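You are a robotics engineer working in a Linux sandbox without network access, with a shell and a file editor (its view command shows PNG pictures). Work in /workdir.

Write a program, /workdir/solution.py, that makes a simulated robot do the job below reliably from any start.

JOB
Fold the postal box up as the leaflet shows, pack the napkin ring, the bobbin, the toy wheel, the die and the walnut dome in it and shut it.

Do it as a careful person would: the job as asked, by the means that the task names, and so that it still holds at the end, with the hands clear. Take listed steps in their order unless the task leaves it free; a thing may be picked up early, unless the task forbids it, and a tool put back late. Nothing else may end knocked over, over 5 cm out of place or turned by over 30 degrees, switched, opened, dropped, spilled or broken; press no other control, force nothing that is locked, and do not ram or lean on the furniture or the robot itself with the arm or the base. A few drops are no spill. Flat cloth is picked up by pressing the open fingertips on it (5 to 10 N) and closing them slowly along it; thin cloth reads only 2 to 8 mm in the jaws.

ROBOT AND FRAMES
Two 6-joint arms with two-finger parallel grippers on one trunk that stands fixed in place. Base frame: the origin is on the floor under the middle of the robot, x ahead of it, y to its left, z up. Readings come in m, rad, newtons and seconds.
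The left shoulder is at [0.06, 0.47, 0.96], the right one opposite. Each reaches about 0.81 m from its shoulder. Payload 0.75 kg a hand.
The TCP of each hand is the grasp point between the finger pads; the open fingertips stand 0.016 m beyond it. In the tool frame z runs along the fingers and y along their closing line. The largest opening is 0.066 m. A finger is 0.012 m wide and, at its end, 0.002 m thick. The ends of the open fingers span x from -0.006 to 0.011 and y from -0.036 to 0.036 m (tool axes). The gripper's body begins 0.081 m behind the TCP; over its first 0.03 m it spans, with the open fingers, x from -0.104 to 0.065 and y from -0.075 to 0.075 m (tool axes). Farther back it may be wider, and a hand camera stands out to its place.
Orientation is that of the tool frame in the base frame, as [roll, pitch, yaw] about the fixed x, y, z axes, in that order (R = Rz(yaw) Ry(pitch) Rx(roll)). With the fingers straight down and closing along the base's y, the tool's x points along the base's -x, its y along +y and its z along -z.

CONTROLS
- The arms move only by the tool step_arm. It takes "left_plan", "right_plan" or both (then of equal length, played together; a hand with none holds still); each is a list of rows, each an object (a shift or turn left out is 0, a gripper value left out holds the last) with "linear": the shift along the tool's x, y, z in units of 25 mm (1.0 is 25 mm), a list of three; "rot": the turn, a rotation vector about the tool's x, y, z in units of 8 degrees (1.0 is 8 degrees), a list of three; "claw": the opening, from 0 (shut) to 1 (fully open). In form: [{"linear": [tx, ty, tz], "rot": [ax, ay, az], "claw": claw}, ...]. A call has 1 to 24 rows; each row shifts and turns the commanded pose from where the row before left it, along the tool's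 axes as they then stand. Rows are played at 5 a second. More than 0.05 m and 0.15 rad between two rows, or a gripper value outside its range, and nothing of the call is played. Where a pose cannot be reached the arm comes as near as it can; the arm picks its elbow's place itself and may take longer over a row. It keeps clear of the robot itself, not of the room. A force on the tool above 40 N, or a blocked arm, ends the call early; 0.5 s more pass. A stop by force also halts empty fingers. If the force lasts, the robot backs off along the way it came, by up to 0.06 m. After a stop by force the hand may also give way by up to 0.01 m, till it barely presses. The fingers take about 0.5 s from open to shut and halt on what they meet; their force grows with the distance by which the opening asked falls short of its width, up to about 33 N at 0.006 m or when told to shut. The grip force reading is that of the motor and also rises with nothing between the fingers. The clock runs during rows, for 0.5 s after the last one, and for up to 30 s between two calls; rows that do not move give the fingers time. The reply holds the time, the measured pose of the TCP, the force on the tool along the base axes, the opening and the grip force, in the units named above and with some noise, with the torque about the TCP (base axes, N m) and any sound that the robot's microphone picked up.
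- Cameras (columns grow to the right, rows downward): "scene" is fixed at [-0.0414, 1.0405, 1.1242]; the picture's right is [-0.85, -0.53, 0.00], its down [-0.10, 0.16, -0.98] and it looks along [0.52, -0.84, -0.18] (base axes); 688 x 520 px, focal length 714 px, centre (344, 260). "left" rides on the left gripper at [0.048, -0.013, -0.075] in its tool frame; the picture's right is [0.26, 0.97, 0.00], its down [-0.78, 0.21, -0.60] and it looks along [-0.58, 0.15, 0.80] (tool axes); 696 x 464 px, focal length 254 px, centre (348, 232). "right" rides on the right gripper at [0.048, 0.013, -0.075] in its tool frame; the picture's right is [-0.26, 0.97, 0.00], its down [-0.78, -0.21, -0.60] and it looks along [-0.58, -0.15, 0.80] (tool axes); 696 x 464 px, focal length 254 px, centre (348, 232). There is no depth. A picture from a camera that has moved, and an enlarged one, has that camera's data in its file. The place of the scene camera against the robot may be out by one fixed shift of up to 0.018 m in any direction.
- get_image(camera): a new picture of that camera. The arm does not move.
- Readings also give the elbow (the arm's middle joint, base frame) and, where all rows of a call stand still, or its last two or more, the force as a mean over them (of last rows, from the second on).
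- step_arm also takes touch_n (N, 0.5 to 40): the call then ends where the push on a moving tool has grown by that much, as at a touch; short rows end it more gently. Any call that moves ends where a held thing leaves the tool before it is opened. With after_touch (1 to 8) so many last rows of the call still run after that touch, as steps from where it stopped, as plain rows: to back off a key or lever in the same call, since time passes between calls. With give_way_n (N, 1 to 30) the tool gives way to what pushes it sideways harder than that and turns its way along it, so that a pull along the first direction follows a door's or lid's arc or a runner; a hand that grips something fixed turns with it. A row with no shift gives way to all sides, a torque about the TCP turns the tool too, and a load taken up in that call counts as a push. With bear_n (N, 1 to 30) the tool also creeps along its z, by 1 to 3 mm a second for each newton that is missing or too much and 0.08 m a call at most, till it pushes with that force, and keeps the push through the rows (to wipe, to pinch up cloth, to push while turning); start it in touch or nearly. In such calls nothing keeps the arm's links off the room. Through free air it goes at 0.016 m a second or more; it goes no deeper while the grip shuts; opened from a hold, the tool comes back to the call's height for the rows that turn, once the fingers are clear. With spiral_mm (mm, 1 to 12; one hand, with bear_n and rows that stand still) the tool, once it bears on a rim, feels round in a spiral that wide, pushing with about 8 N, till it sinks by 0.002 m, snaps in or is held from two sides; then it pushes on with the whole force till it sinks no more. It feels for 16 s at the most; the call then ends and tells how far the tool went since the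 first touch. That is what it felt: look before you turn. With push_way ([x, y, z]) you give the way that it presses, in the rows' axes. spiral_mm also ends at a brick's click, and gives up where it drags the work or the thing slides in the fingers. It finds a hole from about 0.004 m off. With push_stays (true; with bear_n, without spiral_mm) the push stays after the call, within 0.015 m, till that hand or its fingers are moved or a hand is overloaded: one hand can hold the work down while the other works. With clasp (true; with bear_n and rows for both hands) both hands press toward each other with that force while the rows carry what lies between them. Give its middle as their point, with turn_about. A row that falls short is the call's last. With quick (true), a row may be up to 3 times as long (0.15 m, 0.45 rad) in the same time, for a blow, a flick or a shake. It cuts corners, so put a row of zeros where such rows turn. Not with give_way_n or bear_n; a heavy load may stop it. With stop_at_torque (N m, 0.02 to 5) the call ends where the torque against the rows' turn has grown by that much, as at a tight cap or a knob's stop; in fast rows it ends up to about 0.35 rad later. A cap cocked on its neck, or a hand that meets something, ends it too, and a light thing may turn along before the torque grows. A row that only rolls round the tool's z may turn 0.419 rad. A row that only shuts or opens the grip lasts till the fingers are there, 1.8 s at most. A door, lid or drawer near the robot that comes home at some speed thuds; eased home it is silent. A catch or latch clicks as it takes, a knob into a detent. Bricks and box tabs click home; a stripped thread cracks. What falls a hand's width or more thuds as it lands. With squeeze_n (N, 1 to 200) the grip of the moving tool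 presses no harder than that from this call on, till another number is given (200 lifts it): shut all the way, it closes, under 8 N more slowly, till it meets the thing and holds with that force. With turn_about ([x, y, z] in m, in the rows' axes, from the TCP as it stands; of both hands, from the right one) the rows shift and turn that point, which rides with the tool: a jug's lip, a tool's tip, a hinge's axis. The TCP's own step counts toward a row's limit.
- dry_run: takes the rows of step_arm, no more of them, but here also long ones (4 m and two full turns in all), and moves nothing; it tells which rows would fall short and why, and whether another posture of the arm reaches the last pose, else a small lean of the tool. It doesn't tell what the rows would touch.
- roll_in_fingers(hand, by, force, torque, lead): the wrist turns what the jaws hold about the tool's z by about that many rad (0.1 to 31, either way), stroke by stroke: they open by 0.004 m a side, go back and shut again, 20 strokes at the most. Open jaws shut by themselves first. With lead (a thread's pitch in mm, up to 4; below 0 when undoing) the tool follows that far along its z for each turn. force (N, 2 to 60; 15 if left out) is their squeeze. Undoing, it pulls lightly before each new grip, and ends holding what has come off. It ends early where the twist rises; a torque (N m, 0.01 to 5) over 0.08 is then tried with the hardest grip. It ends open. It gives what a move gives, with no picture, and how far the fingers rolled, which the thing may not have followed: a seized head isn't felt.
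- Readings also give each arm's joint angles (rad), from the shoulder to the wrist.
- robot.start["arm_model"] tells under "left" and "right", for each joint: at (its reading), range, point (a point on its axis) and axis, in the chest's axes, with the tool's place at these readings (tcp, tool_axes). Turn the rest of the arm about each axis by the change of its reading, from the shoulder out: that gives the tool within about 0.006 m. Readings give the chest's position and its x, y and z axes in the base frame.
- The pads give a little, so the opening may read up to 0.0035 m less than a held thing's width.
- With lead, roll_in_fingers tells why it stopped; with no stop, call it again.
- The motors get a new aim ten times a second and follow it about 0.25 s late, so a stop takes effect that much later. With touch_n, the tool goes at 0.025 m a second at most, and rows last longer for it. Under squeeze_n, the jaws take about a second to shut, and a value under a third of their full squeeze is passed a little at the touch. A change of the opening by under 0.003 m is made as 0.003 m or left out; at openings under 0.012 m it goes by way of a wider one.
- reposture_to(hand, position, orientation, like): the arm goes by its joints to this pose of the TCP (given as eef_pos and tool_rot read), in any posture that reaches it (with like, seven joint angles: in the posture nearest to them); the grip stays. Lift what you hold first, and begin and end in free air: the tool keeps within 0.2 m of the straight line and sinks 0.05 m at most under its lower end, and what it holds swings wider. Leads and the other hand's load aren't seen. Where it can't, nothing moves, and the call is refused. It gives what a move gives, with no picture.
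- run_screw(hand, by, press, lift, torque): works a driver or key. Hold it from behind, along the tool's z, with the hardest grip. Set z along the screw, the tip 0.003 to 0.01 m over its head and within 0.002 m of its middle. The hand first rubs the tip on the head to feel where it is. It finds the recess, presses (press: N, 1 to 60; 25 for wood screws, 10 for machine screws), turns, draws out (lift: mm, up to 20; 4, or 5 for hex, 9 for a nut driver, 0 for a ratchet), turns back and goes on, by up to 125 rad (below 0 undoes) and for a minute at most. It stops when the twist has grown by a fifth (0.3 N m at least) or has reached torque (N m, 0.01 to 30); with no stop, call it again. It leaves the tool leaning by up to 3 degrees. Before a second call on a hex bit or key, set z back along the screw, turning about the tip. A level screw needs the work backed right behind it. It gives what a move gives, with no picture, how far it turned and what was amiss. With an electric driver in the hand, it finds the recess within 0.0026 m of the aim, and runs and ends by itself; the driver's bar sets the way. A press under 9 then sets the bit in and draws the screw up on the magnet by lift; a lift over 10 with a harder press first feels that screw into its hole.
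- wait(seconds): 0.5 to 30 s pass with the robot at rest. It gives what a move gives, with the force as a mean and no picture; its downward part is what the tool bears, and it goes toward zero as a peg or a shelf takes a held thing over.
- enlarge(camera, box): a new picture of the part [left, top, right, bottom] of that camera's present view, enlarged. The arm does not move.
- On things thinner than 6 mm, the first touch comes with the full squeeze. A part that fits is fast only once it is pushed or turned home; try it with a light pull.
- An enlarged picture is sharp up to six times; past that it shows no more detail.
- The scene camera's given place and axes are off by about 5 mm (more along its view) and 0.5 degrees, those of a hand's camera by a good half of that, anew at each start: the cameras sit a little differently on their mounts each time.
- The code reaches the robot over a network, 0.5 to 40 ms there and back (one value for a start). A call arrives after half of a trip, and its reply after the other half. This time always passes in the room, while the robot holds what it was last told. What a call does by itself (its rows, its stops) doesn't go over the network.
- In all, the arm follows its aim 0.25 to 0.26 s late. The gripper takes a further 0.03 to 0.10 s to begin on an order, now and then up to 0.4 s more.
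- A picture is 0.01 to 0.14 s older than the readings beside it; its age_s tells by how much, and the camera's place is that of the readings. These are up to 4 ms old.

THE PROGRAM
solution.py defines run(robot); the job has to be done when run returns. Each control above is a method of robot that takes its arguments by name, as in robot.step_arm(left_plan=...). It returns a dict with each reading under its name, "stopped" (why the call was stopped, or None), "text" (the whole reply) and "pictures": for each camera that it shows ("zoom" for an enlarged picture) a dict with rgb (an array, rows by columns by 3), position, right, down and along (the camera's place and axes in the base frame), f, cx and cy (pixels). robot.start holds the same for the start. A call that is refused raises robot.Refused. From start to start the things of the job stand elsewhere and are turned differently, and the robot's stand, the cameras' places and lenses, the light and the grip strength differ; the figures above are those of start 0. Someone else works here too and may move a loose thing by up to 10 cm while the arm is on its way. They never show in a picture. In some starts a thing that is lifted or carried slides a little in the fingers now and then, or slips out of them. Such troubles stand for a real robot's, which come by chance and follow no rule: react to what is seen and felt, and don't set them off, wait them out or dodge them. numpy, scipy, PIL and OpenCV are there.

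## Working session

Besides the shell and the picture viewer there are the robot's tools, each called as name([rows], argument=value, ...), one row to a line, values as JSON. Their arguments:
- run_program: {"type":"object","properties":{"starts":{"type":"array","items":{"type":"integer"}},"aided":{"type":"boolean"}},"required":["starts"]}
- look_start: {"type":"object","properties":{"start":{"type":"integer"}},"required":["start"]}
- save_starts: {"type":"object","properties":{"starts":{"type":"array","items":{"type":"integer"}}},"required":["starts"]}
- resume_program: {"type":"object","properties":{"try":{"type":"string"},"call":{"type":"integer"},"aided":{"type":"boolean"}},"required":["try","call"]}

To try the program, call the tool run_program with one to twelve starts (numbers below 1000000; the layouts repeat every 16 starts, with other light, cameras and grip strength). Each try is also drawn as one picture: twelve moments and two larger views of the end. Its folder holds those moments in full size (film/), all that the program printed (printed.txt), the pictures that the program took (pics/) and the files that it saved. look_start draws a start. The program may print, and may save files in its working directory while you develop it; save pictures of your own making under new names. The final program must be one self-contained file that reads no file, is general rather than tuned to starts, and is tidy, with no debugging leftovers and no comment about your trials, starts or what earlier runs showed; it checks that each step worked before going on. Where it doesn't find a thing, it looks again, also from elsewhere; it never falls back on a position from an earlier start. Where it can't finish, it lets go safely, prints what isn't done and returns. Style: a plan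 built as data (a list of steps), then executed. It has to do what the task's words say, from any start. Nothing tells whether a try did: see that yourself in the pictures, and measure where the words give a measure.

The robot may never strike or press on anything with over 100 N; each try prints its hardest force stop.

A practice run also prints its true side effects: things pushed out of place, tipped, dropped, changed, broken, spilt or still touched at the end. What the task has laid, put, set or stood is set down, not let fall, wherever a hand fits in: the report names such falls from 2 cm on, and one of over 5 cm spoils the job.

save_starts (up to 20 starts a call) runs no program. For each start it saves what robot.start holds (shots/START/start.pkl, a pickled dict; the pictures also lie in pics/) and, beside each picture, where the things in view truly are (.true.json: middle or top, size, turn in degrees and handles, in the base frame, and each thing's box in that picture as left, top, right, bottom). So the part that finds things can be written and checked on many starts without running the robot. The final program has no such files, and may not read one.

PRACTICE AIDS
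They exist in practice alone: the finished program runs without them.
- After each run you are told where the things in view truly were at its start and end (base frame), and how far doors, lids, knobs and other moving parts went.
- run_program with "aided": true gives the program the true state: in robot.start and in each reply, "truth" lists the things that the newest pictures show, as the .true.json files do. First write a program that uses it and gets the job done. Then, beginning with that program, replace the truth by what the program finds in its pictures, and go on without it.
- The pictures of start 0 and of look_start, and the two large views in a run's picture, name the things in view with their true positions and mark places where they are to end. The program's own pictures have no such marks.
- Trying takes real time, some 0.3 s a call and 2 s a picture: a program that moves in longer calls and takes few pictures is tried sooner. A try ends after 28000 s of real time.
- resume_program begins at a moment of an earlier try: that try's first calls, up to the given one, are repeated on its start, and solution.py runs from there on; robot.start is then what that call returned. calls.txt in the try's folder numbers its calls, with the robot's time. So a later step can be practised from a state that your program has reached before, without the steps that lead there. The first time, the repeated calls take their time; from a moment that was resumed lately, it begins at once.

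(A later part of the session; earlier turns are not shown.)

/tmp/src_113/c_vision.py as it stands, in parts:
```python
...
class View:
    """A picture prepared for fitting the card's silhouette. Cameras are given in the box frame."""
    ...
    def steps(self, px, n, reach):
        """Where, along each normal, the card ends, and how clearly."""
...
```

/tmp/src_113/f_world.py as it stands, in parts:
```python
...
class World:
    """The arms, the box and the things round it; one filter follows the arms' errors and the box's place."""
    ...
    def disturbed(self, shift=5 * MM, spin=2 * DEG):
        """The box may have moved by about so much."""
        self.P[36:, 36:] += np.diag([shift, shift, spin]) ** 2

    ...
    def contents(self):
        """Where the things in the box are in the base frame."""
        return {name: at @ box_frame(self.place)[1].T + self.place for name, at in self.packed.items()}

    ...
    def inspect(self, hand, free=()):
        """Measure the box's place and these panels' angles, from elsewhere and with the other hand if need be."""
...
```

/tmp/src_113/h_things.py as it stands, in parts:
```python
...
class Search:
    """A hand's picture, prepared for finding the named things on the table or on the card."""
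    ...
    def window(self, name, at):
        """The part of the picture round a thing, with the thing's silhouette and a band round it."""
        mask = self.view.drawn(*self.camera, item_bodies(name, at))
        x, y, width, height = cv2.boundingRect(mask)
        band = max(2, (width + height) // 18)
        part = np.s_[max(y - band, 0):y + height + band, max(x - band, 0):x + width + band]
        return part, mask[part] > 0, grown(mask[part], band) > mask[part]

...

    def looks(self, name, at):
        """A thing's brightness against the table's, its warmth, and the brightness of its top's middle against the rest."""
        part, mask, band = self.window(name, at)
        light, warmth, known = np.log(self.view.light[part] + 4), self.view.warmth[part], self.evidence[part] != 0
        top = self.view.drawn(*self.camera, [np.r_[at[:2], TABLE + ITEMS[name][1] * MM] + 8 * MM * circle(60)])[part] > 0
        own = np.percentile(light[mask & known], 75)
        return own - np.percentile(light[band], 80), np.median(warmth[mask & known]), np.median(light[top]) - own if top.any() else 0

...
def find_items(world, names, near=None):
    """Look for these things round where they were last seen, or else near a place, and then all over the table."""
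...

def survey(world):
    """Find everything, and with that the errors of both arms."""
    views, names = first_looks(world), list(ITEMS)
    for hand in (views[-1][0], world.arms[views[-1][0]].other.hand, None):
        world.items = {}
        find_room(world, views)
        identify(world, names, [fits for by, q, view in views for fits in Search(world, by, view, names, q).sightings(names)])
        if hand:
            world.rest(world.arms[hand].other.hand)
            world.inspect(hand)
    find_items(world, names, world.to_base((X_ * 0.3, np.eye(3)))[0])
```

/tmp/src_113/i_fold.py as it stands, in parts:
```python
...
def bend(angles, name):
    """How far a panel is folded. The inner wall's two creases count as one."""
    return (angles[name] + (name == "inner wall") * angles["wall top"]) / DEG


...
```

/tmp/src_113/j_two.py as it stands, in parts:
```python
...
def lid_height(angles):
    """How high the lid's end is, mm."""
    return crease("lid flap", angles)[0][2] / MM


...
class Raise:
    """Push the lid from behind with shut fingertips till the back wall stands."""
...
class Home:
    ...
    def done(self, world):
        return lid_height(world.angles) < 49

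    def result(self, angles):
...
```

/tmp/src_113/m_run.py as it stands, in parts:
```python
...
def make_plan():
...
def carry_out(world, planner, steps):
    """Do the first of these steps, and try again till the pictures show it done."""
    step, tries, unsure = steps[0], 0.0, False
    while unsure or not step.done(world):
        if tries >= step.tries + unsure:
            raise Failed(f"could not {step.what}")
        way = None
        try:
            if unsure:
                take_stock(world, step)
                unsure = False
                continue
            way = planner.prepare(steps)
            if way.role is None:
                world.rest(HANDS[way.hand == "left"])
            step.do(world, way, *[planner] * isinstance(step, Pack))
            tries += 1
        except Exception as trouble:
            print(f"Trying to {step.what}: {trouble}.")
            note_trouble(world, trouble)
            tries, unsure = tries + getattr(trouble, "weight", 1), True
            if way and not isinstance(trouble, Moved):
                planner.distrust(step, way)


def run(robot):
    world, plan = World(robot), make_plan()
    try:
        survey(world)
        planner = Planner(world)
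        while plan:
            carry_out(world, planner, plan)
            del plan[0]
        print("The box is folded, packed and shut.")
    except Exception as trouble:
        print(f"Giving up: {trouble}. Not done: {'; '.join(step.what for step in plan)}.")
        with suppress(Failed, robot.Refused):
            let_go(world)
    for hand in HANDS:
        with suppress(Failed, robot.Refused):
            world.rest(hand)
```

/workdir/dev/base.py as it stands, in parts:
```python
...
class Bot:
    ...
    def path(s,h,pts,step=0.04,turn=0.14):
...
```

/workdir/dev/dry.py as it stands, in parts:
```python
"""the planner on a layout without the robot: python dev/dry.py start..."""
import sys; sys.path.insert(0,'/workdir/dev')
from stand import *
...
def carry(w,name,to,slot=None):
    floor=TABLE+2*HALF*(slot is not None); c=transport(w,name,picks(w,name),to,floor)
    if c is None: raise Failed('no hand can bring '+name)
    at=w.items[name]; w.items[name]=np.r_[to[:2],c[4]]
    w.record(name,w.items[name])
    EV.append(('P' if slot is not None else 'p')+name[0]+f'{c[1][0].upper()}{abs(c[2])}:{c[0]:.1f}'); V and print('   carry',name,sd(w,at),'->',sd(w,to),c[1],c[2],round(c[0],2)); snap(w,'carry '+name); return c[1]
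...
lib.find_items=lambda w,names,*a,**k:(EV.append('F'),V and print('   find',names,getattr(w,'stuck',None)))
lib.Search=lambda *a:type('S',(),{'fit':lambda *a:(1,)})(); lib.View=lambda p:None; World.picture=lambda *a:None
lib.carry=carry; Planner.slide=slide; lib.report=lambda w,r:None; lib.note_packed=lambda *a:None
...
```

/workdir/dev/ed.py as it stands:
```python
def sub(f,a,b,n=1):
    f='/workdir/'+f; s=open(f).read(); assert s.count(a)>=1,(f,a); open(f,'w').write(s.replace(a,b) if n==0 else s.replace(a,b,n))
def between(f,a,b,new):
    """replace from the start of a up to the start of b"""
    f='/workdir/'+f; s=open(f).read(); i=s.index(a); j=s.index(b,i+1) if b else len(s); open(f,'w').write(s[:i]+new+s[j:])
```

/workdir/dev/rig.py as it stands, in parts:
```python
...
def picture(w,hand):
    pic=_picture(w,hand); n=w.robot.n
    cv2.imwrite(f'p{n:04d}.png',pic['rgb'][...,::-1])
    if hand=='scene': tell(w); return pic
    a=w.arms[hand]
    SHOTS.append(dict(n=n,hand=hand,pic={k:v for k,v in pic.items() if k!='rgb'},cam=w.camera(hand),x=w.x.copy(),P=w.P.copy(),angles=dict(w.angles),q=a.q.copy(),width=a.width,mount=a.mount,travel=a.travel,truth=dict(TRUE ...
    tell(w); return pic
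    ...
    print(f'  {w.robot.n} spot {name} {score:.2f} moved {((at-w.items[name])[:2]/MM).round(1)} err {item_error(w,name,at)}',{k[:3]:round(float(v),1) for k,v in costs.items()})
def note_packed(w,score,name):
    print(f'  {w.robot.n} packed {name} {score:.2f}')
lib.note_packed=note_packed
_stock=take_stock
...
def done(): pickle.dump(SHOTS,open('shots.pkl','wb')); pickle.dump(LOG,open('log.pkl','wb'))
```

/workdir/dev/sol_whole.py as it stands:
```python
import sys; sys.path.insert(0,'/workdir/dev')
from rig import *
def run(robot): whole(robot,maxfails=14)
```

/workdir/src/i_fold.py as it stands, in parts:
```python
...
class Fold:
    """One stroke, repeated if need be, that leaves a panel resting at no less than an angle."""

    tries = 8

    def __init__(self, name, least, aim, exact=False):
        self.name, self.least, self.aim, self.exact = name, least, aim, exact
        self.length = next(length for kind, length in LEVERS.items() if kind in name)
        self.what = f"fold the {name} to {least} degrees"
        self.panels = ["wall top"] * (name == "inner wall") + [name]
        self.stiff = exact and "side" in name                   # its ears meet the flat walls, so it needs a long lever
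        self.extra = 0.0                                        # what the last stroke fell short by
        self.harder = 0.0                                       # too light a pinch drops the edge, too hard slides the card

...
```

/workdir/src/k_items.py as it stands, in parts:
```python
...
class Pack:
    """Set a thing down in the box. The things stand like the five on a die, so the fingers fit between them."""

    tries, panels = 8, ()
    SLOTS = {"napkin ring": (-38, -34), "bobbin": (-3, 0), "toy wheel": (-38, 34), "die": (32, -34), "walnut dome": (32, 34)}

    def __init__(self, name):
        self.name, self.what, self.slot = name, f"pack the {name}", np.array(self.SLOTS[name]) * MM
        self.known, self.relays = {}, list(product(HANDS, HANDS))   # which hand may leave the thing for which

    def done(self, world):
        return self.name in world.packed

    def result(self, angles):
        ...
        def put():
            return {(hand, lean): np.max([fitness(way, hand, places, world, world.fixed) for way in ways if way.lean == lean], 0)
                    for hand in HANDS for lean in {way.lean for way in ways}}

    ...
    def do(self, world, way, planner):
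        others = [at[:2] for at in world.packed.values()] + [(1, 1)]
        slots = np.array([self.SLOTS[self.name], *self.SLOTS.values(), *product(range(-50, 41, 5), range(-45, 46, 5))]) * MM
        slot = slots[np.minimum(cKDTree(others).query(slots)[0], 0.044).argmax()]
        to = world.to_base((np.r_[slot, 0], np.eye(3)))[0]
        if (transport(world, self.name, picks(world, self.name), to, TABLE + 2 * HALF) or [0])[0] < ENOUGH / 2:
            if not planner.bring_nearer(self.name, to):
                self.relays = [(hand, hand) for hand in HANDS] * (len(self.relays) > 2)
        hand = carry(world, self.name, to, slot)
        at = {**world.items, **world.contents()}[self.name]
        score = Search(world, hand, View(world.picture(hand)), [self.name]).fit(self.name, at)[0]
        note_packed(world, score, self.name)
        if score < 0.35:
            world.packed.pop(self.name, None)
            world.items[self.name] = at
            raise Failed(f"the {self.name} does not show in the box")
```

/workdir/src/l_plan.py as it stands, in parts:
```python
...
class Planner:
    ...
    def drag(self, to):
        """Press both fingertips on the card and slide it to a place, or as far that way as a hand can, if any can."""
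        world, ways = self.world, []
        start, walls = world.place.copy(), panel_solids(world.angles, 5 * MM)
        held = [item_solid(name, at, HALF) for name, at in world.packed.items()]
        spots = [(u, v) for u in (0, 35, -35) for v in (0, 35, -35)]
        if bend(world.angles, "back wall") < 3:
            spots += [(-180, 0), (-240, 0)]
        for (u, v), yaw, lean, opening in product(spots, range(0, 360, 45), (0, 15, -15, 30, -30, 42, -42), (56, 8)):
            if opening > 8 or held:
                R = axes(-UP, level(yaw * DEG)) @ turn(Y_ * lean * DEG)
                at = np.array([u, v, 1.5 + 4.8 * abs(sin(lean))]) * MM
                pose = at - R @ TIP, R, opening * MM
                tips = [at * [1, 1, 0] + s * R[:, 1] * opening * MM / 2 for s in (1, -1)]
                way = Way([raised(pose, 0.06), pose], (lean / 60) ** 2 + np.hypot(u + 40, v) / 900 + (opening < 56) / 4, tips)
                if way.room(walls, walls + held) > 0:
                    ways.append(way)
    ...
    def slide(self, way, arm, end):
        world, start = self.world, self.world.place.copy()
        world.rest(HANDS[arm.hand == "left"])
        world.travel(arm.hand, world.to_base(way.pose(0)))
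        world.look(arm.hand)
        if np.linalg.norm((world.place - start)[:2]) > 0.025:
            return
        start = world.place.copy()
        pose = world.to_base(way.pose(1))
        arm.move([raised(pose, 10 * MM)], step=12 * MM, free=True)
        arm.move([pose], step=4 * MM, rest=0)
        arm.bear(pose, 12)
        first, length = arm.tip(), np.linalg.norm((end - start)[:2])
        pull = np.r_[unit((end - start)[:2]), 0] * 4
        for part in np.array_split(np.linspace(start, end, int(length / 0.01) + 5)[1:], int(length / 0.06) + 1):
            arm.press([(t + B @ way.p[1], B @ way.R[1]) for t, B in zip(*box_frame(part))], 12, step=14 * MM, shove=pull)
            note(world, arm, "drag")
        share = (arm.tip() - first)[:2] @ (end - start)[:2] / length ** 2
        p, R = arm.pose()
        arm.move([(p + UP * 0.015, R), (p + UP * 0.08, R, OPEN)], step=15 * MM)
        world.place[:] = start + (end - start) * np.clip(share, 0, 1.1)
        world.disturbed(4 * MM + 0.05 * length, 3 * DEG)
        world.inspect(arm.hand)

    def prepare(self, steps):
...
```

View /tmp/m.png

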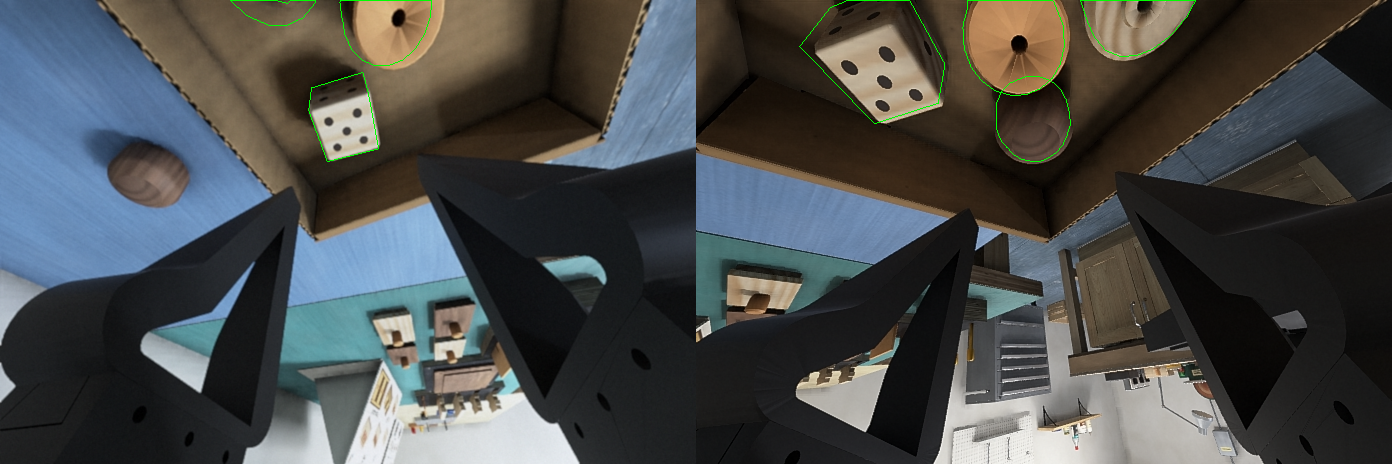

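```bash
cd /workdir && python - <<'E'
import sys; sys.path.insert(0,'/workdir/dev')
from ed import *
between('src/k_items.py','        hand = carry(world, self.name, to, slot)','@@@' if 0 else None,'''        check_contents(world, carry(world, self.name, to, slot))
''')
sub('src/k_items.py','    tries, panels = 8, ()\n','    tries = 8\n    panels = ["back wall", "lid"]\n')
sub('src/h_things.py','''    def looks(self, name, at):''','''    def gone(self, name, at):
        """Whether the picture shows bare ground where a thing should be."""
        part, mask, _ = self.window(name, at)
        shown = np.count_nonzero(self.evidence[part][mask])
        return shown > 2000 and self.evidence[part][mask].sum() < -0.8 * shown

    def looks(self, name, at):''')
sub('src/h_things.py','''def survey(world):''','''def check_contents(world, hand):
    """Look into the box, and search for any thing that is not where it was put."""
    view = View(world.picture(hand))
    gone = {name: at for name, at in world.contents().items() if Search(world, hand, view, [name]).gone(name, at)}
    note_packed(world, gone)
    for name, at in gone.items():
        world.items[name] = at
        del world.packed[name]
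    if gone:
        find_items(world, list(world.items))


def survey(world):''')
between('dev/rig.py','def note_packed(w,score,name):','lib.note_packed=note_packed','''def note_packed(w,gone):
    print(f'  {w.robot.n} packed', list(w.packed), 'GONE' if gone else '', list(gone))
''')
sub('dev/dry.py',"lib.Search=lambda *a:type('S',(),{'fit':lambda *a:(1,)})(); lib.View=lambda p:None; World.picture=lambda *a:None","lib.check_contents=lambda *a:None")
# drags
sub('src/l_plan.py','''        spots = [(u, v) for u in (0, 35, -35) for v in (0, 35, -35)]
        if bend(world.angles, "back wall") < 3:
            spots += [(-180, 0), (-240, 0)]
''','''        spots = list(product((0, 35), (0, 35, -35)))
        if bend(world.angles, "back wall") < 6:                 # fingertips that slip would push a raised one down
            spots += [(-35, 0), (-35, 35), (-35, -35), (-180, 0), (-240, 0)]
''')
sub('src/l_plan.py','''        world.disturbed(4 * MM + 0.05 * length, 3 * DEG)
        world.inspect(arm.hand)
''','''        world.disturbed(4 * MM + 0.05 * length, 3 * DEG)
        world.inspect(arm.hand, Raise.panels * int(bend(world.angles, "back wall") > 6))
''')
sub('src/j_two.py','''    def done(self, world):
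        return lid_height(world.angles) < 76
''','''    def done(self, world):
        return lid_height(world.angles) < 76 and bend(world.angles, "back wall") > 70
''')
sub('src/j_two.py','''        return lid_height(world.angles) < 49
''','''        return lid_height(world.angles) < 49 and bend(world.angles, "back wall") > 70
''')
E
tail -12 src/k_items.py; grep -n "def sound\|sound" src/c_vision.py | head; grep -n "def doubt" -A28 src/c_vision.py
```

```text
                for first, second in self.relays]
        return np.max([np.minimum(takes[key], puts[key]) for key in takes if key in puts] + anew + none, 0)

    def do(self, world, way, planner):
        others = [at[:2] for at in world.packed.values()] + [(1, 1)]
        slots = np.array([self.SLOTS[self.name], *self.SLOTS.values(), *product(range(-50, 41, 5), range(-45, 46, 5))]) * MM
        slot = slots[np.minimum(cKDTree(others).query(slots)[0], 0.044).argmax()]
        to = world.to_base((np.r_[slot, 0], np.eye(3)))[0]
        if (transport(world, self.name, picks(world, self.name), to, TABLE + 2 * HALF) or [0])[0] < ENOUGH / 2:
            if not planner.bring_nearer(self.name, to):
                self.relays = [(hand, hand) for hand in HANDS] * (len(self.relays) > 2)
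        check_contents(world, carry(world, self.name, to, slot))
243:                    cover=card - ground, sound=good.mean() > 0.8 and ground < 0.06 * card + 200)
176:    def doubt(self, c, R, angles, free, screens):
177-        """How uncertain a picture from there would leave the free angles and the box's place, in degrees and mm."""
178-        pts, _, J = self.slopes(c, R, angles, free, *self.outline(c, R, angles, 5, 3, 0.5))
179-        sights = c + (pts - c)[:, None] * np.linspace(0.3, 0.95, 8)[:, None]
180-        J = J[distance(sights, screens).min(1) > 0.004] * 0.3 * np.r_[[MM] * 3, [DEG] * (3 + len(free))]
181-        cov = np.linalg.inv(J.T @ J + np.diag(np.r_[8, 8, 2, 0.4, 0.4, 3, [10] * len(free)] ** -2.0))
182-        lever = np.c_[np.eye(3), skew(c) * DEG / MM]
183-        return np.sqrt(np.trace(cov[6:, 6:])) + 0.5 * np.sqrt(np.trace(lever @ cov[:6, :6] @ lever.T))
184-
185-    def cover(self, c, R, angles):
186-        """How many pixels of the silhouette look like card, and how many like ground."""
187-        under = self.small[self.mask(c, R, angles, 0.5) > 0]
188-        return 4 * under[under > 0].sum(), -4 * under[under < 0].sum()
189-
190-    def scan(self, c, R, angles, names):
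191-        """The angles of these panels at which the card covers most of what looks like card."""
192-        moving = sorted({k for name in names for k in CARRIED[name]})
193-        still = self.mask(c, R, angles, 0.5, [k for k in range(len(NAMES)) if k not in moving])
194-        gain, believed = self.small * (1 - still), np.array([angles[name] for name in names])
195-
196-        def score(values):
197-            mask = self.mask(c, R, {**angles, **dict(zip(names, values))}, 0.5, moving)
198-            return cv2.mean(gain, mask)[0] * cv2.countNonZero(mask) - 0.8 * np.abs(values - believed).sum() / DEG
199-
200-        def span(name, step):
201-            return np.arange(-28 if "ear" in name else 0, 99 if name.endswith(("t wall", "k wall", "lid")) else 127, step) * DEG
202-
203-        best = max([believed, *np.array(list(product(*(span(name, 5 * len(names) - 1) for name in names))))], key=score)
204-        for k, name in enumerate(names * (len(names) > 1)):
```

```bash
cd /workdir && python - <<'E'
import sys; sys.path.insert(0,'/workdir/dev')
from ed import *
sub('src/m_run.py','''    step, tries, unsure = steps[0], 0.0, False
''','''    step, tries = steps[0], 0.0
    unsure = isinstance(step, Shut)                             # the lid has not been in view while packing
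''')
sub('src/m_run.py','''    world, plan = World(robot), make_plan()
''','''    world, plan = World(robot), make_plan()
    packing = [step for step in plan if isinstance(step, Pack)]
''')
sub('src/m_run.py','''            del plan[0]
''','''            plan = [step for step in packing if step not in plan and not step.done(world)] + plan[1:]
''')
E
python - <<'E'
import sys; sys.path.insert(0,'/workdir/dev')
from lib import *
for n in('right lid wing','right back ear','lid flap'): print(n,(PANELS[n]['poly']/MM).round(1).tolist())
E
cp dev/sol_whole.py solution.py
```

```text
right lid wing [[-134.6, 77.5], [-136.1, 84.2], [-140.7, 91.2], [-148.0, 97.6], [-158.1, 104.6], [-173.0, 112.0], [-270.9, 112.0], [-285.1, 77.5]]
right back ear [[-83.0, 84.7], [-132.3, 84.7], [-132.3, 112.4], [-112.7, 122.5], [-83.0, 122.5]]
lid flap [[-292.4, 72.7], [-326.4, 59.9], [-326.4, -59.9], [-292.4, -72.7]]
```

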